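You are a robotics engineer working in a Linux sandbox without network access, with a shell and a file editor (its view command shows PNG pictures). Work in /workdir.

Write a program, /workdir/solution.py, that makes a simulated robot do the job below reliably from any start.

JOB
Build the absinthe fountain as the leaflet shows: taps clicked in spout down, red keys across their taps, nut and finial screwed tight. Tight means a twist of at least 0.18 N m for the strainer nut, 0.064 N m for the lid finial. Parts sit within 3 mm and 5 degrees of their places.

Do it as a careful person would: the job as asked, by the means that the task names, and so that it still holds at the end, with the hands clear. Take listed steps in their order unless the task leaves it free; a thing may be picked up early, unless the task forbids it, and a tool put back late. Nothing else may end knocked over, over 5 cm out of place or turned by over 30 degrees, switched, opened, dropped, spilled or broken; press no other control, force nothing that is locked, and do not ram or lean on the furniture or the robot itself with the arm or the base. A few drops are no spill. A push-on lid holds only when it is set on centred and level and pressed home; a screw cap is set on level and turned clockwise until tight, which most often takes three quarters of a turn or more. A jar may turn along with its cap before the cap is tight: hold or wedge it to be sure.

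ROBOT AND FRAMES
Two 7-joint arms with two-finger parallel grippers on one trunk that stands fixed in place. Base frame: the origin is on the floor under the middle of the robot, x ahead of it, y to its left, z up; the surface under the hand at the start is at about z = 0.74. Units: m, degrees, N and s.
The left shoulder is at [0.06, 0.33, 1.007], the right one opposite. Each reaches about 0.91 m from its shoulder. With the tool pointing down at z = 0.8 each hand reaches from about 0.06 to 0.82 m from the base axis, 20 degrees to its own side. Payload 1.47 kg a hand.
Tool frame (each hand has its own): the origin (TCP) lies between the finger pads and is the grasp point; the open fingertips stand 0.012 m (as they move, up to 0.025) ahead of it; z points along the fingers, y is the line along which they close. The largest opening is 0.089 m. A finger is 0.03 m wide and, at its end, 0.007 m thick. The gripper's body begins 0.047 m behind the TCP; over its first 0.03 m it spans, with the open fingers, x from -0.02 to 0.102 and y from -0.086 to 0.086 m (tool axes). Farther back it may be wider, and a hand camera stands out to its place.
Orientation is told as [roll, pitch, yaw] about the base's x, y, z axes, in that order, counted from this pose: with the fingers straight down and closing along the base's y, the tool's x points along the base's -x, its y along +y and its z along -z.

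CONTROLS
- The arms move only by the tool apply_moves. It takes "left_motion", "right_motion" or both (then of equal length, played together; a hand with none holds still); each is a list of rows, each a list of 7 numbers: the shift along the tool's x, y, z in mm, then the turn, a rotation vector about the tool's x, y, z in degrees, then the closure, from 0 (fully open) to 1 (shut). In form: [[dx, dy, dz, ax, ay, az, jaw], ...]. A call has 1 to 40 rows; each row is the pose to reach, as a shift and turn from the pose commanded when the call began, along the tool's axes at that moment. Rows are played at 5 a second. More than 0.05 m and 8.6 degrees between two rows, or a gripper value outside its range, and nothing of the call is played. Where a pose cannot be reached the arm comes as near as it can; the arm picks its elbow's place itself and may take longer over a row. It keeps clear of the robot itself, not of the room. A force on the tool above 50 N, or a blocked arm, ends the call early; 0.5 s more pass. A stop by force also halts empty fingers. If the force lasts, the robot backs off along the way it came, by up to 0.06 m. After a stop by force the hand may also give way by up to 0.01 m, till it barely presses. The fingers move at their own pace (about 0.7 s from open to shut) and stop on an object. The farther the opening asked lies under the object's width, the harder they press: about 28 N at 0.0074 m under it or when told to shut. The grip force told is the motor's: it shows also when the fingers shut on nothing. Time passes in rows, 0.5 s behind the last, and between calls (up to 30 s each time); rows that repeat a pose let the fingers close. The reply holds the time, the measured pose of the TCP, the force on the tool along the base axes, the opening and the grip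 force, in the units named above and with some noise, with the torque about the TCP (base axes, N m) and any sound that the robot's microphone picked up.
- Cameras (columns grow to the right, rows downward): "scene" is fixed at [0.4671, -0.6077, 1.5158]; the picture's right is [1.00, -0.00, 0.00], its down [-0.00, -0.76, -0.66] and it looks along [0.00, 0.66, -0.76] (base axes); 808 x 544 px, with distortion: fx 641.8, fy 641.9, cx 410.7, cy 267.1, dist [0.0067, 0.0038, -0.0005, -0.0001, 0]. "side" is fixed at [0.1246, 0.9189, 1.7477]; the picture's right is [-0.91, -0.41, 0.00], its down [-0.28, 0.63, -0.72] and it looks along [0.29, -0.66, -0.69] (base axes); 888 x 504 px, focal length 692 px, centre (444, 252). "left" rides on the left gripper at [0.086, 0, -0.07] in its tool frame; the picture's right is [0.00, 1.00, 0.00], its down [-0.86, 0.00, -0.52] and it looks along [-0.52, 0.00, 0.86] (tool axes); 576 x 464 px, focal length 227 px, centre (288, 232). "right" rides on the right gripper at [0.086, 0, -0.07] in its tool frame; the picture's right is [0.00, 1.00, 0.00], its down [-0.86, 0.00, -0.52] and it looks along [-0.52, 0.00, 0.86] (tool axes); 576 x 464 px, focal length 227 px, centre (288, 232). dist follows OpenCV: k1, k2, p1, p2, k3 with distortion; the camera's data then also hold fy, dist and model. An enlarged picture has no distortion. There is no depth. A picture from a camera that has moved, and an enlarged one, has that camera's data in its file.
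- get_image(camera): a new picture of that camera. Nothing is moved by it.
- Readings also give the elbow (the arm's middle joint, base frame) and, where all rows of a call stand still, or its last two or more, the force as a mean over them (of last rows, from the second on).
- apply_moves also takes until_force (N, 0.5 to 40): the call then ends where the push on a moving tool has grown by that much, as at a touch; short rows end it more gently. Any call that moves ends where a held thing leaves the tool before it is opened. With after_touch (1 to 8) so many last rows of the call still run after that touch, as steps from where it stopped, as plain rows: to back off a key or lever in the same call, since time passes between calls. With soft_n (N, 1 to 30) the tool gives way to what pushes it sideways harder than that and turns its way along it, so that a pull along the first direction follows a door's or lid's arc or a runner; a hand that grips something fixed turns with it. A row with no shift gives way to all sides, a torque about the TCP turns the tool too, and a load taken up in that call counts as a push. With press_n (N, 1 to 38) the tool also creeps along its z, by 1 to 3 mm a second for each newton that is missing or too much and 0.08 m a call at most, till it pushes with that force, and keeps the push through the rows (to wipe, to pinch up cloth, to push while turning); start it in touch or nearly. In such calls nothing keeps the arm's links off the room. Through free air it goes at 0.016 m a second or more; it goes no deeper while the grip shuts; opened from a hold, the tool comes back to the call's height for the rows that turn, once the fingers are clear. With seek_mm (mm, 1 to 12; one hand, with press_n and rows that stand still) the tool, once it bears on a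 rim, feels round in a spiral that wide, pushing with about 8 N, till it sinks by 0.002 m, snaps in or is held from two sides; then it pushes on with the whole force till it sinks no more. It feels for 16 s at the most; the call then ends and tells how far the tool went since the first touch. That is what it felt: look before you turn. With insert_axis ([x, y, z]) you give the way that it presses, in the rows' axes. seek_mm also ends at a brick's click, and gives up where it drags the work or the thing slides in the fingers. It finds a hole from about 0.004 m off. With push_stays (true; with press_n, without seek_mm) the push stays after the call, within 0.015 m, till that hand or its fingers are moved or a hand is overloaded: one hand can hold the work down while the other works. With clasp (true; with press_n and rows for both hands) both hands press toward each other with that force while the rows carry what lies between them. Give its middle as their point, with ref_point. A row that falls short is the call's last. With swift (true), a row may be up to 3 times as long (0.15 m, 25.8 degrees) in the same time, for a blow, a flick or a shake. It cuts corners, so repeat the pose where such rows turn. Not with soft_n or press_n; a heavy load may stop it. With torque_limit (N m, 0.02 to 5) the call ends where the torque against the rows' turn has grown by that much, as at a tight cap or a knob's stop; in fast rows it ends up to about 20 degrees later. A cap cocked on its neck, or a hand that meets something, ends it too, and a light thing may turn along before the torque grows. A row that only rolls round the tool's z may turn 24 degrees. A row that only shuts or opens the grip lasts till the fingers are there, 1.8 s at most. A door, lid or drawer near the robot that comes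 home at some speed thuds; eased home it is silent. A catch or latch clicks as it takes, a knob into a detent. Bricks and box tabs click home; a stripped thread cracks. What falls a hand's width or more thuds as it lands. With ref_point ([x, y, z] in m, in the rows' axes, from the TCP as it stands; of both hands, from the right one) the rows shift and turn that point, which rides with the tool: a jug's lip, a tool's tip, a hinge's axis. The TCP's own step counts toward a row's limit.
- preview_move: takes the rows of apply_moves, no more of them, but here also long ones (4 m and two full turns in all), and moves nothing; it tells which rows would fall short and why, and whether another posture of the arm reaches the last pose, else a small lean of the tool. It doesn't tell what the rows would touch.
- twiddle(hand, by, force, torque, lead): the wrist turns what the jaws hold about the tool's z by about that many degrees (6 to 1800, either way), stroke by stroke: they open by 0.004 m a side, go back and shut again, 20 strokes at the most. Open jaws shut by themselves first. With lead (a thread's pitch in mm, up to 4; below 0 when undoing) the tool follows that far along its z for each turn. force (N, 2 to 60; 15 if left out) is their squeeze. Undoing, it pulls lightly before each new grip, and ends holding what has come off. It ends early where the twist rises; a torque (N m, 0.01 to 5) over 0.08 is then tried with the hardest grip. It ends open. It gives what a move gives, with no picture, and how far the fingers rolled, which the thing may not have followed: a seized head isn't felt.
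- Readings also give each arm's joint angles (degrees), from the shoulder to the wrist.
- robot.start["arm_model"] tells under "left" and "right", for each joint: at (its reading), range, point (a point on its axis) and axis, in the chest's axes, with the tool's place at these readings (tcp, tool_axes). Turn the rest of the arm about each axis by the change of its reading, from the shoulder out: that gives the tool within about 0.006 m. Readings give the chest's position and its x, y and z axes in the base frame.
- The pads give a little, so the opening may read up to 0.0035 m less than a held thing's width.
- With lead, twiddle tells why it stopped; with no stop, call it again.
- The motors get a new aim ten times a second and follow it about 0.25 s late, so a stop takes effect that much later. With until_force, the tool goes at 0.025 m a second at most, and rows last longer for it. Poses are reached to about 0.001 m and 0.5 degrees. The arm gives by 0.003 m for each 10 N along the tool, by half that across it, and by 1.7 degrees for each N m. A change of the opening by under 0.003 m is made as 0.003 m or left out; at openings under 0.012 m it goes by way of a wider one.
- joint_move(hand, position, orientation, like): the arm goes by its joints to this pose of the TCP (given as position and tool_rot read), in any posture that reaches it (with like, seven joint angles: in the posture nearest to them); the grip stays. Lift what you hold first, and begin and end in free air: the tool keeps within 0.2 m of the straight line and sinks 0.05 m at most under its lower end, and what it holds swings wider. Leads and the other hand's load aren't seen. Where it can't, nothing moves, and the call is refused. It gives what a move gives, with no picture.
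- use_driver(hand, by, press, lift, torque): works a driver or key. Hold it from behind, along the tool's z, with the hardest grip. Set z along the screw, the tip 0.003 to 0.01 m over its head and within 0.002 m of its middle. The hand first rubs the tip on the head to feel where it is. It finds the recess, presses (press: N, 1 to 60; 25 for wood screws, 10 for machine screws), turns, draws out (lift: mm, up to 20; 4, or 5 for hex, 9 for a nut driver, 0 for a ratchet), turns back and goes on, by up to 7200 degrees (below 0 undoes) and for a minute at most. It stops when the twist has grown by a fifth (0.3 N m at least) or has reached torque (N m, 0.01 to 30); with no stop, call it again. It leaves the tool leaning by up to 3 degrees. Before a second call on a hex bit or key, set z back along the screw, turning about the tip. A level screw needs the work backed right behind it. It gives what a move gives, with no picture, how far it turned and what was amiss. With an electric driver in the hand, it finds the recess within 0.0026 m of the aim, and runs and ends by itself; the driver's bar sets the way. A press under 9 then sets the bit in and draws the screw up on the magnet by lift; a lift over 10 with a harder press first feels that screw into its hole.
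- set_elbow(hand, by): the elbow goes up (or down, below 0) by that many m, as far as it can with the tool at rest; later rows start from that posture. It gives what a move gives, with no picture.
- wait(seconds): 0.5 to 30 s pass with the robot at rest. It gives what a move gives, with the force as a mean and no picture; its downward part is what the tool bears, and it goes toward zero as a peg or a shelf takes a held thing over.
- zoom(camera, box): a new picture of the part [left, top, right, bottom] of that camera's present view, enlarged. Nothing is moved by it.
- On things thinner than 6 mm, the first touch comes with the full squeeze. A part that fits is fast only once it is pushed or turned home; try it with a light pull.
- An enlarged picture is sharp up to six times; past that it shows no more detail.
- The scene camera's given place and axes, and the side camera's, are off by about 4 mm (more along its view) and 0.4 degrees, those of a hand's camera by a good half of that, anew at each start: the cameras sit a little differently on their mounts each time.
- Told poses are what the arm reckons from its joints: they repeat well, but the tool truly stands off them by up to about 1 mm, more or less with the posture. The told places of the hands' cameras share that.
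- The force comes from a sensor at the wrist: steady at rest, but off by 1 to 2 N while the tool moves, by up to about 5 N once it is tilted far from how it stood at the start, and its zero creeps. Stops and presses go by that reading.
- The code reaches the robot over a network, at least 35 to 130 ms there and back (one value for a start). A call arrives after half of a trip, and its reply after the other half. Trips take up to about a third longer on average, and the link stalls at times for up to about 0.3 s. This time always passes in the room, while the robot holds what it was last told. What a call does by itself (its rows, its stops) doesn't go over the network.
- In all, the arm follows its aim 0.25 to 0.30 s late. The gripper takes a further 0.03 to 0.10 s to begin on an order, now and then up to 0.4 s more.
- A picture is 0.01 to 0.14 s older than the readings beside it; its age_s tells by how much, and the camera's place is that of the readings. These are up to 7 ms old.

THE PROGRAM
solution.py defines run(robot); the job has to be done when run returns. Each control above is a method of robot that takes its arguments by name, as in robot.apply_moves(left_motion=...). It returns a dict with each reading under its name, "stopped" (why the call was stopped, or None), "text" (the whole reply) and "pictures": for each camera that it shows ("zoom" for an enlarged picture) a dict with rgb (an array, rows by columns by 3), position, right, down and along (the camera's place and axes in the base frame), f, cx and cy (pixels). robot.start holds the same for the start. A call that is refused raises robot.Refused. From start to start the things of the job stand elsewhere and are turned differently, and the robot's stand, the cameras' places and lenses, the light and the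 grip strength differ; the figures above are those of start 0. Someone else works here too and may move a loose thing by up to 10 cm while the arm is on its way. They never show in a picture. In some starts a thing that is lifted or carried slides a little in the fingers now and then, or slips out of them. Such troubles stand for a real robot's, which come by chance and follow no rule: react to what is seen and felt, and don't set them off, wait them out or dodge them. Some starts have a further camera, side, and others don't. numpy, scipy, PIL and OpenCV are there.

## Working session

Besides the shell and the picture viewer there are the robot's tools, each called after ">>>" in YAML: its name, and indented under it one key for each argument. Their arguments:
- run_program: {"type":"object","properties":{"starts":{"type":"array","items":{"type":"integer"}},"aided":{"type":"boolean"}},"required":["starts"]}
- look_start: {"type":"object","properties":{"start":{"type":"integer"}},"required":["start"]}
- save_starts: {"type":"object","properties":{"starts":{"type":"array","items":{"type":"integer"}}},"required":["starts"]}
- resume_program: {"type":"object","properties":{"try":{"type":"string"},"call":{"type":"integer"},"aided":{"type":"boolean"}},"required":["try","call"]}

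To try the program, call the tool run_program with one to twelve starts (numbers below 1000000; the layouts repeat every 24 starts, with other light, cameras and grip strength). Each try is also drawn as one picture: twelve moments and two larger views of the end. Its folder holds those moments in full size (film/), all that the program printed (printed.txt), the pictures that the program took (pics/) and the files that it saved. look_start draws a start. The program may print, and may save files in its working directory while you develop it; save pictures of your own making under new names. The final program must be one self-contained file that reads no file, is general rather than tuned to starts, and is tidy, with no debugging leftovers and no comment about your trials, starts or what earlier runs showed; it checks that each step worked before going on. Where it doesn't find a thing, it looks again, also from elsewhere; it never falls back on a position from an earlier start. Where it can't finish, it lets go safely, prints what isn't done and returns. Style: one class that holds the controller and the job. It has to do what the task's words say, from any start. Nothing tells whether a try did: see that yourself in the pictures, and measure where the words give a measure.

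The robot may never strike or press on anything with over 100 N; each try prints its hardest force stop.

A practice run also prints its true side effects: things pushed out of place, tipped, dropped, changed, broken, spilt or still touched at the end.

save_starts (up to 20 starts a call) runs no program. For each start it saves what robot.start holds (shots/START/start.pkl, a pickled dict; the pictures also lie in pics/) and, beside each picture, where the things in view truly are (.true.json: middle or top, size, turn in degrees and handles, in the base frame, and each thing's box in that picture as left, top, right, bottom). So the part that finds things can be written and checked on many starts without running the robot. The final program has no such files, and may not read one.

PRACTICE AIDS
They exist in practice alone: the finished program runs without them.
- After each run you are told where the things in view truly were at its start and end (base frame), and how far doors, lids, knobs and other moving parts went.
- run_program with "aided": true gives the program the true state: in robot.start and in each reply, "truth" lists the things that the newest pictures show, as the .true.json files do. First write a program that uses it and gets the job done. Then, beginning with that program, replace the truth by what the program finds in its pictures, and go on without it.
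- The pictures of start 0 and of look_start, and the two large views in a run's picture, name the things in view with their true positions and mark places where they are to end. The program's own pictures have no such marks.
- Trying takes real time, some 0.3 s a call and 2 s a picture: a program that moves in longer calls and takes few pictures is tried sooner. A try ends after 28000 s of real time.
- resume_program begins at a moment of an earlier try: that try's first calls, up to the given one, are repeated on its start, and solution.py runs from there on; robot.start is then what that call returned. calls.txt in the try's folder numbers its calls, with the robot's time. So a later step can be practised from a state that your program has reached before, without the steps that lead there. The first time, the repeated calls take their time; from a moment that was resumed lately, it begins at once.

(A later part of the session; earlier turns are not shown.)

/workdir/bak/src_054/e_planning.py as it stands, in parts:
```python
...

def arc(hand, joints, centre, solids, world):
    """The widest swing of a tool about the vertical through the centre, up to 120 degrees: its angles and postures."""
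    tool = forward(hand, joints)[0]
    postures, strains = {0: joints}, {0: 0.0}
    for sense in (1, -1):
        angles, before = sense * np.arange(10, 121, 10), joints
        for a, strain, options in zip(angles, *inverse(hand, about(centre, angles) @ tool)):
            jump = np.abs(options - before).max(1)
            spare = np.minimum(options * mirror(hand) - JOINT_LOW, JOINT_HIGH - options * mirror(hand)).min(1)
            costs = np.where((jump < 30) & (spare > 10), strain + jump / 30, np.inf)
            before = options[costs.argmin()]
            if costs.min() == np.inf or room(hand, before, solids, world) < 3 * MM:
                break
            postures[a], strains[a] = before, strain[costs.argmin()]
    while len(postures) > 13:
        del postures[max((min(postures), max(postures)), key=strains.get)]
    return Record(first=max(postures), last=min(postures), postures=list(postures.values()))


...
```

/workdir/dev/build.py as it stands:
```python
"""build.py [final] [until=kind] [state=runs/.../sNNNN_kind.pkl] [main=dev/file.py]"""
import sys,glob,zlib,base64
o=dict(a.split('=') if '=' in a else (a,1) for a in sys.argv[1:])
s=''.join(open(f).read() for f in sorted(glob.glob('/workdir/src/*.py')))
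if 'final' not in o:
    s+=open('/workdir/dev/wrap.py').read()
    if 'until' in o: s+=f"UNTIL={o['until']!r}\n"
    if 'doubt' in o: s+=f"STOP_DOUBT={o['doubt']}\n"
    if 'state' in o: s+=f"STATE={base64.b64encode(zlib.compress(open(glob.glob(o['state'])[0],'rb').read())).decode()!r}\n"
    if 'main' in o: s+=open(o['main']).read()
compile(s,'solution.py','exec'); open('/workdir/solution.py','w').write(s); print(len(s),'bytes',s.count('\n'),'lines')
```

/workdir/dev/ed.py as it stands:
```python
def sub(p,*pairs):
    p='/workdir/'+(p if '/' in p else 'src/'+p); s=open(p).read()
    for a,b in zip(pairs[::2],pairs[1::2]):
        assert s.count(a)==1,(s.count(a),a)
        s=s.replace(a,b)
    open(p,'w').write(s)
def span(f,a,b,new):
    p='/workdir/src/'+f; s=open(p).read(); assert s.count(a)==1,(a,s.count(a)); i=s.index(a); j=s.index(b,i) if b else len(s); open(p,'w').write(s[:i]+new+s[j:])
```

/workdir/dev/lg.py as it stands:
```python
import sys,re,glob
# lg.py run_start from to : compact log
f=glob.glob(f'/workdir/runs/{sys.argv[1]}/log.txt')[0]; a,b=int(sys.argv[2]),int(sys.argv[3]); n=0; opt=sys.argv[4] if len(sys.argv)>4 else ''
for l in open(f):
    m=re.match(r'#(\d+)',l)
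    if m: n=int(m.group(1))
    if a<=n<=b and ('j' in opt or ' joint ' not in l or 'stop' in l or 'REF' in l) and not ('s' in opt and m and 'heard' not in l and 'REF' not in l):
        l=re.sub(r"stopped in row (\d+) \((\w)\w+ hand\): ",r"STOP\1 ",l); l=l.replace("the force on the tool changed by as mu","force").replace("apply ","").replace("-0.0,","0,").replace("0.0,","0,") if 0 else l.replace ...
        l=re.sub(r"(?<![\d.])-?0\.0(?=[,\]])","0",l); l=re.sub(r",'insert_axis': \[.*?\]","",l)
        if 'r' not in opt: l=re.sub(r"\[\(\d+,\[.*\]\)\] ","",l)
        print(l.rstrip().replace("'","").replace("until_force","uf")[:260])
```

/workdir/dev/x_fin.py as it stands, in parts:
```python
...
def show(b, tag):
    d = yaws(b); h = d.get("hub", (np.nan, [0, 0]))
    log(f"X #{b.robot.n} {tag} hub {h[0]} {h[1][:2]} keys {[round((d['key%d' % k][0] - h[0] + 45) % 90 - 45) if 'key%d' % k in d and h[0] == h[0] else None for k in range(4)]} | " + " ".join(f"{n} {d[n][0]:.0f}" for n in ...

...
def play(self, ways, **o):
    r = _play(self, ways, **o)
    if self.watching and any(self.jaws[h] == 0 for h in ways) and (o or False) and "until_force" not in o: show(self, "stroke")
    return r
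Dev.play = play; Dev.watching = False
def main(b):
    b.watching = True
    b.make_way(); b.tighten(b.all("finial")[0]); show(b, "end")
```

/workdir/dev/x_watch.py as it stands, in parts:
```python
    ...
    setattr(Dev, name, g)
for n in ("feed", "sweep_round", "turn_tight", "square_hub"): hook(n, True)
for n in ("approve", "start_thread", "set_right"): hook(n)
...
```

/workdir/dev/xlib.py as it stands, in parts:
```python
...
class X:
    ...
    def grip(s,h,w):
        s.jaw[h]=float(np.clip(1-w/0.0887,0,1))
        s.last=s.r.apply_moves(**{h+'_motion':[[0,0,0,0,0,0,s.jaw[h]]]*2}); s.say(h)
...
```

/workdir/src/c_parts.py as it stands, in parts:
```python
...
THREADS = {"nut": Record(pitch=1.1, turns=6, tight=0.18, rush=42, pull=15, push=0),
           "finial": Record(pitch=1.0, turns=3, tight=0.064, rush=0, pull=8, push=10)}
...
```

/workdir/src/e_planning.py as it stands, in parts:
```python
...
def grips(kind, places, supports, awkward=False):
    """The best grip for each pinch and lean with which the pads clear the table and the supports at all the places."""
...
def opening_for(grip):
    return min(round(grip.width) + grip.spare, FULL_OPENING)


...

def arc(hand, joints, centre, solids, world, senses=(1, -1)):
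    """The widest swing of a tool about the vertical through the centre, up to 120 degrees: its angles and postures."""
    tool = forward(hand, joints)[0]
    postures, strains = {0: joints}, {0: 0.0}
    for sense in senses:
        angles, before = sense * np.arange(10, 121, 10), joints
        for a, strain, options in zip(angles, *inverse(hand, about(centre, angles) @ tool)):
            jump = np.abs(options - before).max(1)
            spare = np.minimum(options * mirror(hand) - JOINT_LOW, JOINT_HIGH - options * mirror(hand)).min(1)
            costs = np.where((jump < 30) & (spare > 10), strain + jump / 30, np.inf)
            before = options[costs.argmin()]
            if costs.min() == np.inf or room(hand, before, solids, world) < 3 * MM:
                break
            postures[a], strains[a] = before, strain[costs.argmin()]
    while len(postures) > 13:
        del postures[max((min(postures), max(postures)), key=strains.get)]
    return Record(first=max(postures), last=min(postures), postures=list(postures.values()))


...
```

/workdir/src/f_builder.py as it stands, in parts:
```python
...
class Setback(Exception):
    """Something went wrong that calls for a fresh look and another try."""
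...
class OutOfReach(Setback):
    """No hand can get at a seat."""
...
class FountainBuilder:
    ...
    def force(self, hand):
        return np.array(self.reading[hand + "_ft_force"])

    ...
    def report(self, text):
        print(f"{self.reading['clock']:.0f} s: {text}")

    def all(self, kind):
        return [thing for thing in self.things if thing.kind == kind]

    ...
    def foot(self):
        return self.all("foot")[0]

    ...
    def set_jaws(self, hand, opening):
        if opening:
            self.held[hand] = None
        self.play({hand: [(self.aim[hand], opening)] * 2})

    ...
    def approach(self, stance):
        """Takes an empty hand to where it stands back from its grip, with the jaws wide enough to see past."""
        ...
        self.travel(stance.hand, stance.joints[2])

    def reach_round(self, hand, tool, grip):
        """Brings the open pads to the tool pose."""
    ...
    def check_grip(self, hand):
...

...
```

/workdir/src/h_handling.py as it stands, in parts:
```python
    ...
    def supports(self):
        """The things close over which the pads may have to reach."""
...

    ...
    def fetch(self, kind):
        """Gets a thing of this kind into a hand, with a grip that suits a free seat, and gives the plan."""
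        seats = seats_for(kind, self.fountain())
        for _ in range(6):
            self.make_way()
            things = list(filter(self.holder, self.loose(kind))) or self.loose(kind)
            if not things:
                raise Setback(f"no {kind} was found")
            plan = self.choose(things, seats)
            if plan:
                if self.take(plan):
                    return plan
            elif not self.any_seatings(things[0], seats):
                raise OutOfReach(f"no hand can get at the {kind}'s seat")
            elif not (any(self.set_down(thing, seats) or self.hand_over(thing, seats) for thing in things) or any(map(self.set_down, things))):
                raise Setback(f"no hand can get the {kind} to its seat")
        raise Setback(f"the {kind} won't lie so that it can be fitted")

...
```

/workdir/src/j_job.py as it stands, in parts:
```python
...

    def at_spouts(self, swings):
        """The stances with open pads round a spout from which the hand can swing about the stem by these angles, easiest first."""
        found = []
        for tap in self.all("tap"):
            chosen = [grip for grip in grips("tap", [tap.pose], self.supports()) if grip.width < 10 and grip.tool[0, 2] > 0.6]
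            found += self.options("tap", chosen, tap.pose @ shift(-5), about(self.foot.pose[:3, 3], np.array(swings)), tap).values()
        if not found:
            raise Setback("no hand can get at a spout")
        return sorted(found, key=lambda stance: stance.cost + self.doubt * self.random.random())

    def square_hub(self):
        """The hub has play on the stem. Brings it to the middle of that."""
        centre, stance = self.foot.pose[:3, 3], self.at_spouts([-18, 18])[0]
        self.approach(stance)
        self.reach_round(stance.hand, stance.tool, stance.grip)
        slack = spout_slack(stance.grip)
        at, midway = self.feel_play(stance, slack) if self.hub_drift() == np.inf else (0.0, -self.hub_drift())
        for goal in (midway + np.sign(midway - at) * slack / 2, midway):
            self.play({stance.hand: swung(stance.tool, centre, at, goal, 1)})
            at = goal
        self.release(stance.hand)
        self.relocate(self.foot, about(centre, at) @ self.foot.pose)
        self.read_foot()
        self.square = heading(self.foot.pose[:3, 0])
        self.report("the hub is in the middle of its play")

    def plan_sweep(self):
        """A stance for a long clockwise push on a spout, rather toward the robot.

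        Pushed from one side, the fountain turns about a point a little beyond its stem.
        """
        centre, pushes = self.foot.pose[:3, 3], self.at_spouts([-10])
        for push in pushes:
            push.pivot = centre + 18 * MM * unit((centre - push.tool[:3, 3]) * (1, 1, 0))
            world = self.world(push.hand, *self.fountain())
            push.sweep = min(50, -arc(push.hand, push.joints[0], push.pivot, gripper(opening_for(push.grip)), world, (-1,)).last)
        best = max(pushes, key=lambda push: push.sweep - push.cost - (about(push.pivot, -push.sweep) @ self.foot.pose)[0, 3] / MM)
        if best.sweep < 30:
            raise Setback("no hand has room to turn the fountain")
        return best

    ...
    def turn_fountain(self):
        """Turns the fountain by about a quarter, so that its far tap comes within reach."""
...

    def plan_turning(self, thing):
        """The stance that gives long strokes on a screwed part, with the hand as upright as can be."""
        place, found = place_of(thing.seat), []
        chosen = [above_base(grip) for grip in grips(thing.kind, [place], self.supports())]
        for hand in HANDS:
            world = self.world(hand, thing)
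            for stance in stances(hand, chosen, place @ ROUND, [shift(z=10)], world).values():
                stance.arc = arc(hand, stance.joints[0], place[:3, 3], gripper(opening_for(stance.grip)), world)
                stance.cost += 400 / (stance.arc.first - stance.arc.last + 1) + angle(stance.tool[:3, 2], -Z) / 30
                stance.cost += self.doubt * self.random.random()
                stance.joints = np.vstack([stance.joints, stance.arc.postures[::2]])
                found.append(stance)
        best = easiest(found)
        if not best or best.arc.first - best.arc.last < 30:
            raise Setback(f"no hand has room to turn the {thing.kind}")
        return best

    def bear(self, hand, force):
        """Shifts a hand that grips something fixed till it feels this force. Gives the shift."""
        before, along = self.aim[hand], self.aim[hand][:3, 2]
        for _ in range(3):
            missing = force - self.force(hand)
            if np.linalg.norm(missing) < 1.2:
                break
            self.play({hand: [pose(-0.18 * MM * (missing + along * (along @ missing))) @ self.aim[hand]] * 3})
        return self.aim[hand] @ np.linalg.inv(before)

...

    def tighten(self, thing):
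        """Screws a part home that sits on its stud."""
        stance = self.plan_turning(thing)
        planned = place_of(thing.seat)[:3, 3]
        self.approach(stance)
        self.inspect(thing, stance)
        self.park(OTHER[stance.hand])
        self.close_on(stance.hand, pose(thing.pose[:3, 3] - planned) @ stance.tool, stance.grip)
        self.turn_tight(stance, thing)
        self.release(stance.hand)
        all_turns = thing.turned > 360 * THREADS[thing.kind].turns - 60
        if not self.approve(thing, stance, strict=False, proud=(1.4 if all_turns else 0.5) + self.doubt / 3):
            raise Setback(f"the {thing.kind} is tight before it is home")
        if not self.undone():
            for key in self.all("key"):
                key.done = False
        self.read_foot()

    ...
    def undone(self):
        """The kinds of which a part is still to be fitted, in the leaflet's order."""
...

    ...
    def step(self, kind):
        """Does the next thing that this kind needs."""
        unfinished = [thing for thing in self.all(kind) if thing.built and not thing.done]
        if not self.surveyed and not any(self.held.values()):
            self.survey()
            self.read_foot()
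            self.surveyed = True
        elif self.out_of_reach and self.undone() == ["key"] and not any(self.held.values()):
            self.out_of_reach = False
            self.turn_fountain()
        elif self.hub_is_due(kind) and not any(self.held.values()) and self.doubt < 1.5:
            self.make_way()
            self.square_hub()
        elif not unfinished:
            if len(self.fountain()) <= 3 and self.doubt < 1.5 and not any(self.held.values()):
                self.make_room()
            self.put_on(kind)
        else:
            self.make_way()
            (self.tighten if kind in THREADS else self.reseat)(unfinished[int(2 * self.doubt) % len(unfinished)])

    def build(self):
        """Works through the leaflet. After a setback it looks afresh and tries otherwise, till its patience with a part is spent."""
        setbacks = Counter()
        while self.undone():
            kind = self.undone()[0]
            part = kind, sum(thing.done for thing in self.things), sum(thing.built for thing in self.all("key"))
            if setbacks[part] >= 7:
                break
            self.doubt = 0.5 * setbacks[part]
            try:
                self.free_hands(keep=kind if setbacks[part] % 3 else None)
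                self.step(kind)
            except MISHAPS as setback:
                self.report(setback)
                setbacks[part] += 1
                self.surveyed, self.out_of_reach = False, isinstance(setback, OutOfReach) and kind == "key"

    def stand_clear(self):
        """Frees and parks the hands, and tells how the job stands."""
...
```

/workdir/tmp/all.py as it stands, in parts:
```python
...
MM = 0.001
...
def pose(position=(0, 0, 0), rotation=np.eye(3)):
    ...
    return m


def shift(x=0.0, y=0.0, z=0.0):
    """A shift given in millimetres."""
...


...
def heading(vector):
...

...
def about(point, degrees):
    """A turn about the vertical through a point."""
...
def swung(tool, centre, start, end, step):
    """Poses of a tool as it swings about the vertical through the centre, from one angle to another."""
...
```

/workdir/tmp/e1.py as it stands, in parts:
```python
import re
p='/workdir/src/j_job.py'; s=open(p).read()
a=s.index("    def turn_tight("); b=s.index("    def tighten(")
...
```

```bash
cd /workdir; cat src/b_robot.py; sed -n 1,110p src/f_builder.py
```

```text
# ---------------------------------------------------------------- the robot's body

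HANDS = ("left", "right")
OTHER = {"left": "right", "right": "left"}
SIDE = {"left": 1.0, "right": -1.0}
SHOULDER = {hand: np.array([0.06, 0.33 * SIDE[hand], 1.007]) for hand in HANDS}
UPPER_ARM = np.array([0.0525, 0.0, 0.293])
FOREARM = np.array([-0.0775, 0.0, 0.3425])
WRIST = np.array([-0.076, 0.0, 0.2468])
JOINT_LOW = np.array([-165.0, -105, -165, 38, -165, -80, -168])
JOINT_HIGH = np.array([165.0, 105, 165, 170, 165, 155, 168])
DOWN = np.diag([-1.0, 1.0, -1.0])
FULL_OPENING = 88.7
CAMERA = pose((0.086, 0, -0.07), rot(1, -31.1) @ rot(2, 90))
BALL = np.vstack([circle(np.cos(a), np.sin(a), 0.35) for a in np.linspace(-1.4, 1.4, 9)])
PEDESTALS = np.vstack([SHOULDER[hand] - Z * drop + 0.08 * BALL for hand in HANDS for drop in np.arange(0, 0.3, 0.05)])


def mirror(hand):
    return np.array([-SIDE[hand], 1] * 3 + [-SIDE[hand]])


def forward(hand, joints):
    """Tool pose, elbow and wrist of an arm."""
    q = np.asarray(joints, float) * mirror(hand)
    r = rot(2, q[..., 0]) @ rot(1, q[..., 1]) @ rot(2, q[..., 2])
    elbow = SHOULDER[hand] + r @ UPPER_ARM
    r = r @ rot(1, q[..., 3])
    wrist = elbow + r @ FOREARM
    r = r @ rot(2, q[..., 4]) @ rot(1, q[..., 5])
    return pose(wrist + r @ WRIST, r @ rot(2, q[..., 6] + 180)), elbow, wrist


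def inverse(hand, tools):
    """Postures that reach the tool poses, two for each value tried for the last joint: (strain, joints)."""
    q7 = np.arange(-165.0, 165.1, 7.5)
    d = np.einsum("nji,nj->ni", tools[:, :3, :3], tools[:, :3, 3] - SHOULDER[hand])
    d6 = np.einsum("kij,nj->nki", rot(2, q7 + 180), d) - WRIST
    a, b = np.linalg.norm(UPPER_ARM), np.linalg.norm(FOREARM)
    bend = ((d6 ** 2).sum(-1) - a * a - b * b) / (2 * a * b)
    n, k = np.nonzero(np.abs(bend) < 1)
    d6 = d6[n, k]
    q4 = np.degrees(np.arccos(bend[n, k]) + np.arctan2(*UPPER_ARM[::2]) - np.arctan2(*FOREARM[::2]))
    d4 = rot(1, -q4) @ UPPER_ARM + FOREARM
    ratio = d4[:, 2] / np.hypot(d6[:, 0], d6[:, 2])
    keep = np.tile(np.nonzero(np.abs(ratio) < 1)[0], 2)
    sign = np.repeat([1.0, -1.0], len(keep) // 2)
    strain, joints = np.full((len(tools), 2 * len(q7)), np.inf), np.zeros((len(tools), 2 * len(q7), 7))
    n, slot, q7, q4, d4, d6 = n[keep], 2 * k[keep] + (sign < 0), q7[k[keep]], q4[keep], d4[keep], d6[keep]
    q6 = wrap(np.degrees(sign * np.arccos(ratio[keep]) - np.arctan2(d6[:, 0], d6[:, 2])))
    q5 = wrap(180 - heading(np.einsum("nij,nj->ni", rot(1, q6), d6)))
    r = tools[n, :3, :3] @ rot(2, -q7 - 180) @ rot(1, -q6) @ rot(2, -q5) @ rot(1, -q4)
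    q1 = heading(r[:, :, 2])
    q2 = np.degrees(np.arccos(np.clip(r[:, 2, 2], -1, 1)))
    q3 = np.degrees(np.arctan2(r[:, 2, 1], -r[:, 2, 0]))
    back = np.abs(q3) > 90
    q = np.stack([wrap(q1 + 180 * back), np.where(back, -q2, q2), wrap(q3 + 180 * back), q4, q5, q6, q7], 1)
    spare = np.minimum(q - JOINT_LOW, JOINT_HIGH - q)
    effort = 3 * (0.3 - (r @ UPPER_ARM)[:, 2]) + np.abs(q5) / 150 + np.abs(q[:, 2]) / 300
    effort += (np.maximum(30 - spare, 0) ** 2).sum(1) / 900
    strain[n, slot], joints[n, slot] = np.where((spare > 0).all(1), effort, np.inf), q * mirror(hand)
    return strain, joints


def follow(hand, ways):
    """The easiest posture for each way, which is a few tool poses near each other: (strain, joints at each pose)."""
    strain, joints = inverse(hand, ways.reshape(-1, 4, 4))
    strain, joints = strain.reshape(*ways.shape[:2], -1).max(1), joints.reshape(*ways.shape[:2], -1, 7)
    strain[np.ptp(joints[..., 4:], axis=1).max(-1) > 40] = np.inf
    best, each = strain.argmin(1), np.arange(len(ways))
    return strain[each, best], joints[each, :, best]


def arm_balls(tool, elbow, wrist):
    """Centres and radii of balls that cover the forearm and the wrist."""
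    t = np.linspace(0, 1, 8)[:, None]
    flange = apply(tool, (0, 0, -0.247))
    centres = np.vstack([elbow + (wrist - elbow) * t, (wrist + flange) / 2])
    return centres, np.r_[np.linspace(0.095, 0.07, 8), 0.065]


def fingertip(opening):
    """How far the fingertips stand ahead of the TCP (mm)."""
    return np.sqrt(54.7 ** 2 - (opening / 2 - 9) ** 2) - 29.6


def link(a, b, width, depth):
    """A bar of the finger linkage from (y, z) to (y, z)."""
    span = np.subtract(b, a)
    frame = shift(0, *a) @ turn(0, heading(span))
    return moved(frame, box("black", (-depth, depth), (-width, np.linalg.norm(span) + width), (-width, width)))


def pads(opening):
    y, tip = opening / 2, fingertip(opening)
    pad = join(box("black", (-15, 15), (y, y + 2), (tip - 37, tip - 1)),
               box("black", (-16, 16), (y + 2, y + 7), (tip - 38, tip)))
    return join(pad, moved(turn(2, 180), pad))


@lru_cache(None)
def gripper(opening):
    """The hand's solids in the tool frame: first the pads, then the fingers, then the rest."""
    y, tip = opening / 2, fingertip(opening)
    pivot = (y + 11, tip - 46)
    finger = join(box("black", (-9, 9), (y + 7, y + 15), (tip - 46, tip - 9)),
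                  link(pivot, (20, -75.6), 6.5, 15), link(pivot, (y + 40, tip - 70), 7, 8),
                  link((y + 40, tip - 70), (35, -90), 7, 7))
    return join(pads(opening), finger, moved(turn(2, 180), finger),
                box("white", (-27, 27), (-53, 53), (-80, -47)), box("white", (-39, 39), (-53, 53), (-155, -80)),
                rod("white", 45, -260, -155), box("black", (-56, -29), (-20, 20), (-116, -79)),
                moved(CAMERA, join(box("black", (-14, 14), (-14, 14), (-27, -2)))),
                moved(shift(37, 0, -120) @ turn(1, 57), box("black", (-5, 5), (-8, 8), (0, 60))))


@lru_cache(None)
def hand_skin(opening):
    return surface(gripper(opening), 6 * MM)


def upper_arm(hand, joints):
    """Points on an arm between shoulder and elbow."""
    return (np.linspace(SHOULDER[hand], forward(hand, joints)[1], 6)[:, None] + 0.09 * BALL).reshape(-1, 3)


def arm_skin(hand, joints, opening):
    """Points on an arm and its hand."""
    tool, elbow, wrist = forward(hand, joints)
    centres, radii = arm_balls(tool, elbow, wrist)
    return np.vstack([apply(tool, hand_skin(opening)), (centres[:, None] + radii[:, None, None] * BALL).reshape(-1, 3)])


# ---------------------------------------------------------------- the controller and the job

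class Setback(Exception):
    """Something went wrong that calls for a fresh look and another try."""


class Refusal(Setback):
    """The robot has refused a call."""


class OutOfReach(Setback):
    """No hand can get at a seat."""


# Besides setbacks, what odd pictures or readings can bring about in the sums.
MISHAPS = (Setback, ValueError, IndexError, ArithmeticError, cv2.error)


class FountainBuilder:
    def __init__(self, robot):
        self.robot, self.reading = robot, robot.start
        self.random = np.random.default_rng(0)
        self.lenses = {hand: robot.start["pictures"][hand] for hand in HANDS}
        self.cameras = {}
        self.grips = {hand: None for hand in HANDS}
        self.held = {hand: None for hand in HANDS}
        self.jaws = {hand: FULL_OPENING for hand in HANDS}
        self.aim = {hand: self.tool(hand) for hand in HANDS}
        self.things = []
        self.area = np.array(WORKSPACE)
        self.clutter = cells(WORKSPACE, 15 * MM, TABLE + 0.2).reshape(-1, 3)
        self.snaps = 0
        self.doubt = 0.0
        self.surveyed = False
        self.drawn_nearer = False
        self.square = None
        self.out_of_reach = False

    # ------------------------------------------------------------ readings

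    def tool(self, hand):
        turned = Rotation.from_euler("xyz", self.reading[hand + "_tool_rot"], degrees=True).as_matrix()
        return pose(self.reading[hand + "_position"], turned @ DOWN)

    def joints(self, hand):
        return np.array(self.reading[hand + "_joint angles"], float)

    def opening(self, hand):
        return min(round(self.reading[hand + "_grip_width"] / MM), FULL_OPENING)

    def force(self, hand):
        return np.array(self.reading[hand + "_ft_force"])

    def twist(self, hand, thing):
        """The torque on a hand about the axis of an upright thing."""
        return self.reading[hand + "_moment"][2] + np.cross((self.tool(hand) - thing.pose)[:3, 3], self.force(hand))[2]

    def mean_twist(self, hand, thing):
        twists = []
        for _ in range(3):
            self.rest()
            twists.append(self.twist(hand, thing))
        return np.mean(twists)

    def command(self, control, **arguments):
        """Calls a control, keeps its readings and notices what has left a hand. Tells whether it was stopped."""
        try:
            self.reading = getattr(self.robot, control)(**arguments)
        except self.robot.Refused as refusal:
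            raise Refusal(f"{control} was refused: {refusal}") from refusal
        stopped = self.reading["stopped"] or ""
        self.snaps += "snap" in self.reading["text"]
        for hand, hold in self.held.items():
            if hold:
                hold.thing.pose = self.tool(hand) @ hold.offset
                if self.opening(hand) < 2 or ("left the tool" in stopped and hand in stopped):
                    self.held[hand] = None
                    raise Setback(f"the {hold.thing.kind} slipped out of the {hand} hand")
        return bool(stopped)

    def rest(self, seconds=0.5):
        self.command("wait", seconds=seconds)

    def report(self, text):
        print(f"{self.reading['clock']:.0f} s: {text}")

    def all(self, kind):
        return [thing for thing in self.things if thing.kind == kind]

    def loose(self, kind):
        return [thing for thing in self.all(kind) if not thing.built]

    def fountain(self):
        return [thing for thing in self.things if thing.built]

    @property
    def foot(self):
        return self.all("foot")[0]

    # ------------------------------------------------------------ moving

    def play(self, ways, **options):
        """Plays rows for one hand or both, given as tool poses or as (tool pose, opening). Tells whether it was stopped."""
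        motions = {}
        for hand, rows in ways.items():
            motion = motions[hand + "_motion"] = []
            for row in rows:
                tool, self.jaws[hand] = row if isinstance(row, tuple) else (row, self.jaws[hand])
```

```bash
cd /workdir/dev; python3 - <<'E'
from ed import *
span('j_job.py','    def plan_sweep(self):','    def plan_turning','')
sub('j_job.py',
'''        elif self.out_of_reach and self.undone() == ["key"] and not any(self.held.values()):
            self.out_of_reach = False
            self.turn_fountain()
''','',
'self.surveyed, self.out_of_reach = False, isinstance(setback, OutOfReach) and kind == "key"','self.surveyed = False')
span('j_job.py','    def at_spouts(self, swings):','        self.approach(stance)\n        self.reach_round(stance.hand','''    def at_spout(self):
        """A stance with open pads round a spout from which the hand can swing about the stem."""
        found, swings = [], about(self.foot.pose[:3, 3], np.array([-18, 18]))
        for tap in self.all("tap"):
            chosen = [grip for grip in grips("tap", [tap.pose], self.supports()) if grip.width < 10 and grip.tool[0, 2] > 0.6]
            found += self.options("tap", chosen, tap.pose @ shift(-5), swings, tap).values()
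        if not found:
            raise Setback("no hand can get at a spout")
        return min(found, key=lambda stance: stance.cost + self.doubt * self.random.random())

    def square_hub(self):
        """The hub has play on the stem. Brings it to the middle of that."""
        centre, stance = self.foot.pose[:3, 3], self.at_spout()
''')
sub('f_builder.py','''class OutOfReach(Setback):
    """No hand can get at a seat."""


''','','        self.out_of_reach = False\n','')
sub('h_handling.py','raise OutOfReach','raise Setback')
sub('i_seating.py','raise OutOfReach','raise Setback')
sub('e_planning.py','def arc(hand, joints, centre, solids, world, senses=(1, -1)):','def arc(hand, joints, centre, solids, world):','for sense in senses:','for sense in (1, -1):')
span('j_job.py','    def bear(self, hand, force):','    def tighten','''    def bear_down(self, hand, push):
        """Lowers the aim of a hand that grips something fixed till it pushes straight down so hard. Gives the shift."""
        aim, tool, free, along = self.aim[hand], self.tool(hand), self.force(hand), self.aim[hand][:3, 2]
        for _ in range(5):
            missing = free + push * Z - self.force(hand)
            if np.linalg.norm(missing) < 1 + push / 10:
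                break
            self.play({hand: [pose(-MM * (0.18 * missing + 0.35 * along * (along @ missing))) @ self.aim[hand]] * 3})
            if (tool - self.tool(hand))[2, 3] > 2 * MM:
                raise Setback(f"the {hand} hand slides down what it grips")
        return self.aim[hand] @ np.linalg.inv(aim)

    def turn_tight(self, stance, thing):
        """Turns a gripped part clockwise, stroke by stroke, till it is tight.

        The nut's stroke that draws it home goes through in one. The finial's strokes bear down, which keeps the lid from turning along.
        """
        hand, swing, thread = stance.hand, stance.arc, THREADS[thing.kind]
        tool, span, at, down = self.aim[hand], swing.first - swing.last, 0.0, np.eye(4)
        lead = max(span - thread.rush - thread.pull - 3, 25)
        met, idle, twists = False, [], []

        def jaws(opening):
            """Opens or shuts the jaws; the axis of the strokes gives way to the force that the grip brings."""
            before = self.force(hand)
            self.set_jaws(hand, opening)
            return pose(0.15 * MM * (before - self.force(hand)) * (1 if opening else -1))

        def ease():
            if thread.push:
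                self.play({hand: [np.linalg.inv(down) @ self.aim[hand]] * 2})

        for _ in range(int(720 * thread.turns / span) + 12):
            ahead = 360 * thread.turns - thing.turned
            home = met or (thread.rush and -15 < ahead < lead + 5)
            if home:
                by = min(span, thread.pull if met else ahead + thread.rush)
            else:
                by = min(span, ahead - lead) if thread.rush and ahead > 0 else span
            near = met or ahead - by < 45
            if not (met and at - by >= swing.last):
                ease()
                change = jaws(opening_for(stance.grip))
                idle.append((1, at / 100, self.twist(hand, thing)))
                self.play({hand: swung(tool, thing.pose[:3, 3], at, swing.first, 22)}, swift=True)
                idle.append((1, swing.first / 100, self.twist(hand, thing)))
                change, at = jaws(0) @ change, swing.first
                tool, thing.pose = change @ tool, change @ thing.pose
                self.check_grip(hand)
                down = self.bear_down(hand, thread.push if near else thread.push / 3)
            lower = shift(z=-thread.pitch * np.clip(ahead, 0, by) / 360)
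            tool, thing.pose = lower @ tool, lower @ thing.pose
            options = {"swift": True} if home else {"torque_limit": 1.2 * thread.tight if near else 0.22}
            stopped = self.play({hand: [down @ row for row in swung(tool, thing.pose[:3, 3], at, at - by, 22 if home else 8.4)]}, **options)
            reached = heading(self.aim[hand][:3, :3] @ tool[0, :3])
            zero = np.linalg.lstsq(np.array(idle)[:, :2], np.array(idle)[:, 2], rcond=0.05)[0] @ (1, reached / 100)
            twist = self.twist(hand, thing) - zero
            thing.turned, at, twists = thing.turned + at - reached, reached, twists + [twist] if home else []
            if home and (twist > 1.1 * thread.tight + 0.04 or (len(twists) > 3 and np.mean(twists[-4:]) > thread.tight + 0.025)):
                self.report(f"the {thing.kind} is tight at {twist:.2f} N m")
                ease()
                return
            met = twist > 0.15 or (ahead - by < 45 and (stopped or twist > 0.3 * thread.tight + 0.025))
        raise Setback(f"the {thing.kind} doesn't get tight")

''')
sub('c_parts.py','push=10','push=15')
E
cd ..; sed -i 's/"feed", "sweep_round", /"feed", /' dev/x_watch.py; python3 - <<'E'
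s=open('/workdir/dev/x_watch.py').read()
s=s[:s.index("def main")]+'''def main(b):
    b.build()
    b.stand_clear(); show(b, "end")
'''
open('/workdir/dev/x_watch.py','w').write(s)
E
grep -n "twist\|sub(\|replace" dev/build.py | head; python3 dev/build.py state=runs/058_start37/s1140_finial.pkl main=dev/x_fin.py
```

```text
206047 bytes 2416 lines
```

```bash
cd /workdir/dev; python3 - <<'E'
from ed import *
sub('j_job.py','self.play({hand: [np.linalg.inv(down) @ self.aim[hand]] * 2})','self.play({hand: [about(thing.pose[:3, 3], at) @ tool] * 2})')
E
cd ..; sed -n 110,226p src/f_builder.py; grep -n "def swung" -A8 src/*.py; python3 dev/build.py state=runs/058_start37/s1140_finial.pkl main=dev/x_fin.py
```

```text
        try:
            stopped = self.command("apply_moves", **motions, **options)
        finally:
            if stopped or "press_n" in options:
                self.aim.update({hand: self.tool(hand) for hand in ways})
        return stopped

    def move(self, hand, goal, step=15 * MM, swing=5.0, **options):
        """Moves the tool straight to the goal, with the grip as it is. Tells whether it stopped short."""
        tools = between(self.aim[hand], goal, step, swing)
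        if any(self.play({hand: tools[first:first + 40]}, **options) for first in range(0, len(tools), 40)):
            return True
        d, r = difference(self.tool(hand), goal)
        if np.linalg.norm(d) < 4 * MM and np.linalg.norm(r) < 3:
            return False
        self.aim[hand] = self.tool(hand)
        return True

    def relax(self, *hands):
        """Takes the aim of these hands back to where they really are, so that they stop pushing."""
        self.play({hand: [pose((self.tool(hand) - self.aim[hand])[:3, 3] * t) @ self.aim[hand] for t in (0.3, 0.6, 1)] for hand in hands})

    def set_jaws(self, hand, opening):
        if opening:
            self.held[hand] = None
        self.play({hand: [(self.aim[hand], opening)] * 2})

    def world(self, hand, *without, extra=()):
        """The points that this hand has to keep off."""
        without += (self.held[hand] and self.held[hand].thing,)
        things = [thing for thing in self.things if not any(thing is other for other in without)]
        other = OTHER[hand]
        robot = [PEDESTALS, upper_arm(other, self.joints(other)), arm_skin(other, self.joints(other), self.opening(other))]
        return cKDTree(np.vstack([self.clutter, skin_of(*things), *robot, *extra]))

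    def load(self, hand):
        """The hand's solids and those of what it holds, in the tool frame."""
        hold = self.held[hand]
        return join(gripper(self.opening(hand)), moved(hold.offset, SHAPES[hold.thing.kind]) if hold else NOTHING)

    def pass_to(self, hand, goal):
        """Turns the joints evenly to a posture. Tells whether the robot went along."""
        start = self.joints(hand)
        count = int(np.ceil((np.abs(goal - start) / (35, 35, 50, 45, 60, 60, 120)).max() - 0.005))
        for q in np.linspace(start, goal, count + 1)[1:]:
            tool = forward(hand, q)[0]
            turned = Rotation.from_matrix(tool[:3, :3] @ DOWN).as_euler("xyz", degrees=True)
            stopped = True
            try:
                stopped = self.command("joint_move", hand=hand, position=tool[:3, 3].tolist(), orientation=turned.tolist(), like=q.tolist())
            except Refusal:
                return False
            finally:
                self.aim[hand] = self.tool(hand) if stopped else tool
            if stopped:
                raise Setback(f"the {hand} arm was stopped on its way")
        return True

    def find_way(self, hand, joints):
        """Takes the arm to a posture, round everything that is known. Tells whether it got there."""
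        solids, world = self.load(hand), self.world(hand)
        for spread in (0, 12, 25, 40):
            way = route(hand, self.joints(hand), joints, solids, world, self.random, spread)
            if way and all(self.pass_to(hand, goal) for goal in way):
                return True
        return False

    def travel(self, hand, joints):
        if not self.find_way(hand, joints):
            raise Setback(f"no way for the {hand} arm")

    def park(self, hand):
        out_of_the_way = pose((0.36, 0.48 * SIDE[hand], 1.12), rot(2, 180 + 20 * SIDE[hand]) @ rot(1, 10) @ DOWN)
        self.travel(hand, follow(hand, out_of_the_way[None, None])[1][0, 0])

    def approach(self, stance):
        """Takes an empty hand to where it stands back from its grip, with the jaws wide enough to see past."""
        roomy = room(stance.hand, stance.joints[2], gripper(50), self.world(stance.hand)) > 5 * MM
        self.set_jaws(stance.hand, max(opening_for(stance.grip), 50 * roomy))
        self.travel(stance.hand, stance.joints[2])

    def reach_round(self, hand, tool, grip):
        """Brings the open pads to the tool pose."""
        self.move(hand, tool @ shift(z=-BACK_OFF + 5))
        self.set_jaws(hand, opening_for(grip))
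        self.grips[hand] = grip
        stopped = self.move(hand, tool @ shift(z=-8), step=5 * MM, until_force=6)
        stopped = stopped or self.move(hand, tool, step=2 * MM, until_force=6)
        if stopped and np.linalg.norm(difference(self.tool(hand), tool)[0]) > 2 * MM:
            raise Setback(f"the {hand} hand met something before it could grip")

    def close_on(self, hand, tool, grip):
        self.reach_round(hand, tool, grip)
        self.set_jaws(hand, 0)
        self.check_grip(hand)

    def shaky(self, hand):
        """Whether the held thing has slid far from where it was gripped."""
        return np.linalg.norm((self.held[hand].offset @ self.grips[hand].tool)[:3, 3]) > 12 * MM

    def check_grip(self, hand):
        width = self.grips[hand].width
        if not -4 < self.opening(hand) - width < 3:
            raise Setback(f"the {hand} hand closed to {self.opening(hand)} mm instead of {width}")

    def release(self, hand):
        """Lets go and backs off along the fingers, unless the hand is free already."""
        grip, self.grips[hand] = self.grips[hand], None
        if grip:
            self.set_jaws(hand, opening_for(grip))
            if self.play({hand: between(self.aim[hand], self.aim[hand] @ shift(z=-BACK_OFF), 8 * MM, 5)}):
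                raise Setback(f"the {hand} hand was caught as it drew back")
src/a_geometry.py:82:def swung(tool, centre, start, end, step):
src/a_geometry.py-83-    """Poses of a tool as it swings about the vertical through the centre, from one angle to another."""
src/a_geometry.py-84-    return list(about(centre, np.linspace(start, end, int(abs(end - start) / step) + 2)[1:]) @ tool)
src/a_geometry.py-85-
src/a_geometry.py-86-
src/a_geometry.py-87-def between(a, b, step, swing):
src/a_geometry.py-88-    """Poses along the straight way from a to b, at most step (m) and swing (degrees) apart."""
src/a_geometry.py-89-    d, r = difference(a, b)
src/a_geometry.py-90-    n = max(1, int(np.ceil(max(np.linalg.norm(d) / step, np.linalg.norm(r) / swing) - 1e-6)))
206046 bytes 2416 lines
```

>>> resume_program:
  try: "058_start37"
  call: 1167
  aided: true

```text
start 37: the program ran to its end; ended at 2422 s after 124 calls; force stops 0; side effects: none; picture: runs/060_start37/film.png
truly, at the start (base frame, m): stem sleeve middle [0.758, -0.362, 0.79], turned -139.0 degrees; tap hub middle [0.75, -0.127, 0.755], turned -100.0 degrees; tap key middle [0.361, -0.176, 0.756], turned 137.0 degrees; tap key middle [0.686, -0.166, 0.756], turned -154.0 degrees; tap key middle [0.522, -0.138, 0.756], turned -18.0 degrees; tap key middle [0.506, -0.176, 0.756], turned 158.0 degrees; bowl seal middle [0.482, -0.274, 0.744], turned 98.0 degrees; fountain bowl middle [0.712, 0.137, 0.782], turned -70.0 degrees; fountain lid middle [0.542, 0.268, 0.765], turned 178.0 degrees; drip tap middle [0.476, 0.127, 0.761], turned -100.0 degrees; drip tap middle [0.467, 0.076, 0.761], turned -100.0 degrees; drip tap middle [0.458, 0.024, 0.761], turned -100.0 degrees;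 drip tap middle [0.449, -0.027, 0.761], turned -100.0 degrees; strainer nut middle [0.623, -0.293, 0.752], turned -115.0 degrees; lid finial middle [0.437, -0.35, 0.751], turned -170.0 degrees; tap holder middle [0.468, 0.049, 0.748], turned -100.0 degrees
truly, at the end (base frame, m): stem sleeve middle [0.62, -0.06, 0.83], turned -113.0 degrees; tap hub middle [0.62, -0.06, 0.895], turned 0.0 degrees; tap key middle [0.62, 0.011, 0.906], turned -1.0 degrees; tap key middle [0.691, -0.06, 0.906], turned 89.0 degrees; tap key middle [0.62, -0.131, 0.906], turned 178.0 degrees; tap key middle [0.548, -0.06, 0.906], turned -85.0 degrees; bowl seal middle [0.62, -0.059, 0.914], turned -8.0 degrees; fountain bowl middle [0.621, -0.059, 0.961], turned -81.0 degrees; fountain lid middle [0.621, -0.059, 1.022], turned 142.0 degrees; drip tap middle [0.62, 0.0, 0.889], turned 180.0 degrees; drip tap middle [0.56, -0.059, 0.889], turned -90.0 degrees; drip tap middle [0.619, -0.119, 0.889], turned 0.0 degrees; drip tap middle [0.679, -0.06, 0.889], turned 90.0 degrees; lid finial middle [0.621, -0.059, 1.053], turned -151.0 degrees; fountain foot middle [0.62, -0.06, 0.837], turned -90.0 degrees; tap holder middle [0.468, 0.049, 0.748], turned -100.0 degrees
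2360 s: the finial is tight at 0.12 N m
2373 s: the finial sits: 0.3 mm, 0.1 degrees
calls 1253 real 511 cpu 61
```

```bash
cd /workdir; grep "^X" runs/060_start37/log.txt | cut -c1-140; python3 dev/lg.py 060_start37 1163 1253 | grep -v "^X" | cut -c1-150 | awk 'NR<12 || NR>56'
```

```text
X #1169 stroke hub 0.0 [0.62, -0.06] keys [-1, -1, 5, -2] | foot -90 sleeve -113 bowl -81 lid 153 finial 97
X #1175 stroke hub 0.0 [0.62, -0.06] keys [-1, -1, 5, -2] | foot -90 sleeve -113 bowl -81 lid 152 finial -23
X #1182 stroke hub 0.0 [0.62, -0.06] keys [-1, -1, 5, -2] | foot -90 sleeve -113 bowl -81 lid 150 finial -143
X #1190 stroke hub 0.0 [0.62, -0.06] keys [-1, -1, 5, -2] | foot -90 sleeve -113 bowl -81 lid 149 finial 97
X #1196 stroke hub 0.0 [0.62, -0.06] keys [-1, -1, 5, -2] | foot -90 sleeve -113 bowl -81 lid 147 finial -23
X #1203 stroke hub 0.0 [0.62, -0.06] keys [-1, -1, 5, -2] | foot -90 sleeve -113 bowl -81 lid 145 finial -143
X #1210 stroke hub 0.0 [0.62, -0.06] keys [-1, -1, 5, -2] | foot -90 sleeve -113 bowl -81 lid 144 finial 97
X #1216 stroke hub 0.0 [0.62, -0.06] keys [-1, -1, 5, -2] | foot -90 sleeve -113 bowl -81 lid 141 finial -23
X #1226 stroke hub 0.0 [0.62, -0.06] keys [-1, -1, 5, -2] | foot -90 sleeve -113 bowl -81 lid 142 finial -144
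X #1235 stroke hub 0.0 [0.62, -0.06] keys [-1, -1, 5, -2] | foot -90 sleeve -113 bowl -82 lid 142 finial -151
X #1253 end hub 0.0 [0.62, -0.06] keys [-1, -1, 5, -2] | foot -90 sleeve -113 bowl -81 lid 142 finial -151
#1163 2245.6  r p=[618.5,-60.9,1065.8] r=[-0.2,10.0,-135.4] F=[0.5,0.1,1.3] M=[-0.03,0.12,0.02] w=22.8
#1164 2246.8  r p=[618.5,-60.9,1065.8] r=[-0.2,10.0,-135.4] F=[0.6,-0.1,1.0] M=[0,0.11,0.02] w=36.7
#1165 2247.8 {swift: True} r p=[620.1,-62.3,1065.6] r=[0.1,9.9,-95.1] F=[0.7,-0.2,1.1] M=[0,0.12,0.03] w=36.7
#1166 2249.3  r p=[620.4,-62.7,1065.1] r=[0,9.9,-95.3] F=[1.1,-0.2,0.9] M=[0.01,0.15,0.03] w=22.8
#1167 2250.5  r p=[620.5,-62.6,1065.2] r=[0,9.9,-95.3] F=[-0.7,-1.7,3.7] M=[-0.03,0.2,0.03] w=22.8
#1168 2251.7  r p=[620.0,-62.5,1065.2] r=[0.1,9.9,-95.3] F=[1.6,-0.7,4.7] M=[-0.04,0.24,0.04] w=22.8
#1169 2255.3 {torque_limit: 0.22} r p=[618.1,-58.1,1064.8] r=[-0.2,10.3,144.6] F=[1.1,-0.8,5.1] M=[0.03,0.29,0.02] w=22.8
   twist 0.021 from 0
#1170 2256.4  r p=[618.0,-58.2,1064.8] r=[-0.2,10.2,144.7] F=[0.8,-0.6,1.5] M=[0.08,0.15,0.01] w=22.8
#1171 2257.6  r p=[618.0,-58.2,1064.7] r=[-0.2,10.2,144.7] F=[0.9,-0.3,1.2] M=[0.07,0.16,0] w=36.7
#1172 2259.4 {swift: True} r p=[620.3,-62.0,1065.9] r=[0,9.9,-95.3] F=[0.8,0.2,1.3] M=[-0.06,0.12,0.02] w=37.2
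#1212 2325.7  r p=[618.5,-58.3,1063.6] r=[-0.2,10.2,144.8] F=[0.9,-0.4,1.3] M=[0.09,0.16,0] w=36.7
#1213 2327.5 {swift: True} r p=[620.6,-62.6,1064.0] r=[-0.1,9.9,-95.3] F=[0.7,-0.1,1.3] M=[-0.01,0.1,0.03] w=36.7
#1214 2328.9  r p=[620.2,-62.4,1064.0] r=[-0.2,10.0,-95.4] F=[0.3,0.1,1.5] M=[-0.03,0.11,0.03] w=22.4
#1215 2330.1  r p=[620.2,-62.4,1063.9] r=[-0.1,10.0,-95.4] F=[0.4,0,5.2] M=[-0.05,0.17,0.02] w=22.4
#1216 2333.8 {torque_limit: 0.22} r p=[618.3,-57.7,1063.5] r=[-0.2,10.3,144.9] F=[0.9,-0.7,5.5] M=[0.07,0.26,0.02] w=22.4
   twist 0.020 from 840
#1217 2334.8  r p=[618.2,-57.7,1063.5] r=[-0.2,10.2,144.9] F=[0.9,-0.6,1.4] M=[0.11,0.13,0.02] w=22.4
#1218 2336.1  r p=[618.2,-57.6,1063.4] r=[-0.2,10.2,144.4] F=[0.9,-0.6,1.0] M=[0.11,0.15,0.01] w=36.7
#1219 2337.9 {swift: True} r p=[620.3,-62.8,1063.0] r=[0.2,9.9,-95.0] F=[0.6,-0.2,1.2] M=[0,0.09,0] w=36.7
#1220 2339.3  r p=[619.8,-62.7,1063.5] r=[-0.1,10.2,-95.4] F=[1.1,-0.4,1.8] M=[0.07,0.2,0.02] w=22.8
#1221 2340.5  r p=[620.2,-62.2,1063.6] r=[0.2,10.3,-95.3] F=[-0.8,-1.3,10.9] M=[0,0.32,0.04] w=22.8
#1222 2341.7  r p=[620.1,-62.2,1063.6] r=[0.5,10.5,-95.3] F=[-0.3,-1.9,14.0] M=[0,0.3,0.04] w=22.8
#1223 2342.9  r p=[620.1,-62.2,1063.5] r=[0.5,10.5,-95.3] F=[-0.3,-2.0,15.1] M=[0.01,0.33,0.05] w=22.8
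#1224 2344.1  r p=[620.1,-62.2,1063.5] r=[0.6,10.5,-95.3] F=[-0.7,-2.1,16.3] M=[0.01,0.29,0.04] w=22.8
#1225 2345.3  r p=[620.1,-62.2,1063.5] r=[0.6,10.6,-95.3] F=[-0.7,-2.1,16.2] M=[0.02,0.29,0.04] w=22.8
#1226 2349.3 {torque_limit: 0.0768} r p=[617.5,-56.4,1063.1] r=[-0.8,10.7,144.6] F=[1.0,-0.8,1.6] M=[0.08,0.16,0] w=22.8 STOP15 the torque grew by the
   twist -0.000 from 960
#1227 2350.4  r p=[618.3,-57.5,1063.6] r=[-0.3,10.1,144.8] F=[0.8,-0.1,1.9] M=[0.11,0.05,0.02] w=22.8
#1228 2351.6  r p=[618.4,-57.7,1063.1] r=[-0.3,10.1,144.8] F=[0.8,-0.3,1.3] M=[0.07,0.15,0] w=37.2
#1229 2353.5 {swift: True} r p=[620.6,-62.4,1063.1] r=[-0.1,10.0,-95.5] F=[1.0,-0.1,1.2] M=[-0.01,0.15,0.02] w=37.2
#1230 2354.7  r p=[620.6,-62.6,1063.0] r=[-0.1,10.0,-95.3] F=[0.6,-0.3,1.2] M=[0.02,0.13,0.03] w=22.8
#1231 2355.9  r p=[621.5,-62.5,1062.8] r=[0.3,10.2,-95.3] F=[0.3,-1.9,10.3] M=[-0.02,0.27,0.05] w=22.8
#1232 2357.1  r p=[621.4,-62.5,1062.8] r=[0.4,10.3,-95.3] F=[0.1,-1.6,12.6] M=[-0.03,0.26,0.04] w=22.8
#1233 2358.3  r p=[621.4,-62.5,1062.8] r=[0.5,10.4,-95.3] F=[-0.6,-2.0,14.7] M=[0,0.24,0.04] w=22.8
#1234 2359.5  r p=[621.4,-62.5,1062.7] r=[0.6,10.4,-95.2] F=[-0.7,-1.9,15.7] M=[-0.03,0.25,0.04] w=22.8
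#1235 2360.3 {swift: True} r p=[621.0,-62.4,1062.6] r=[0.5,10.6,-102.9] F=[-0.4,-2.7,15.5] M=[0.07,0.18,0.15] w=22.8
   twist 0.148 from 1080
== #1235 2360s the finial is tight at 0.12 N m
#1236 2361.4  r p=[620.5,-62.1,1062.9] r=[-0.1,10.0,-103.2] F=[0.7,-0.4,1.7] M=[0.06,0.04,0.03] w=22.8
#1237 2362.6  r p=[620.5,-62.1,1062.9] r=[-0.1,10.0,-103.2] F=[0.7,-0.2,1.3] M=[0,0.11,0.02] w=36.7
#1238 2364.8  r p=[618.4,-72.9,1121.7] r=[-0.1,10.0,-103.2] F=[0.7,-0.2,1.1] M=[-0.01,0.1,0.02] w=36.7
   m1244_89_foot q=0.83/480 d=[0.9,0.2,-0.2] r=[0,0,-1.9] q=0.82/173 d=[0.9,0,-1.2] r=[-0.1,0.2,0.3]
   inspect finial [-0.  -0.   0.3] [ 0.1 -0.   2.2]
== #1244 2373s the finial sits: 0.3 mm, 0.1 degrees
#1249 2389.6  r p=[608.1,-132.5,959.6] r=[0.3,-41.1,79.8] F=[1.0,-0.2,1.2] M=[-0.1,0.14,0.11] w=88.7
   m1253_90_foot q=0.36/3743 d=[2.7,-2.5,0] r=[0,0,-5.7]
   m1253_91_foot q=0.53/3874 d=[-0.8,-1.0,1.9] r=[0,0,16.8]
   m1253_92_foot q=0.53/3871 d=[-0.7,-1.0,1.7] r=[0,0,1.9]
   m1253_93_foot q=0.53/3826 d=[2.6,-2.4,-0.1] r=[0,0,-13.2]
   m1253_94_foot q=0.38/4060 d=[2.6,-2.4,0.1] r=[0,0,-0.2]
   m1253_95_foot q=0.37/3775 d=[2.7,-2.5,-0.1] r=[0,0,8.7]
```

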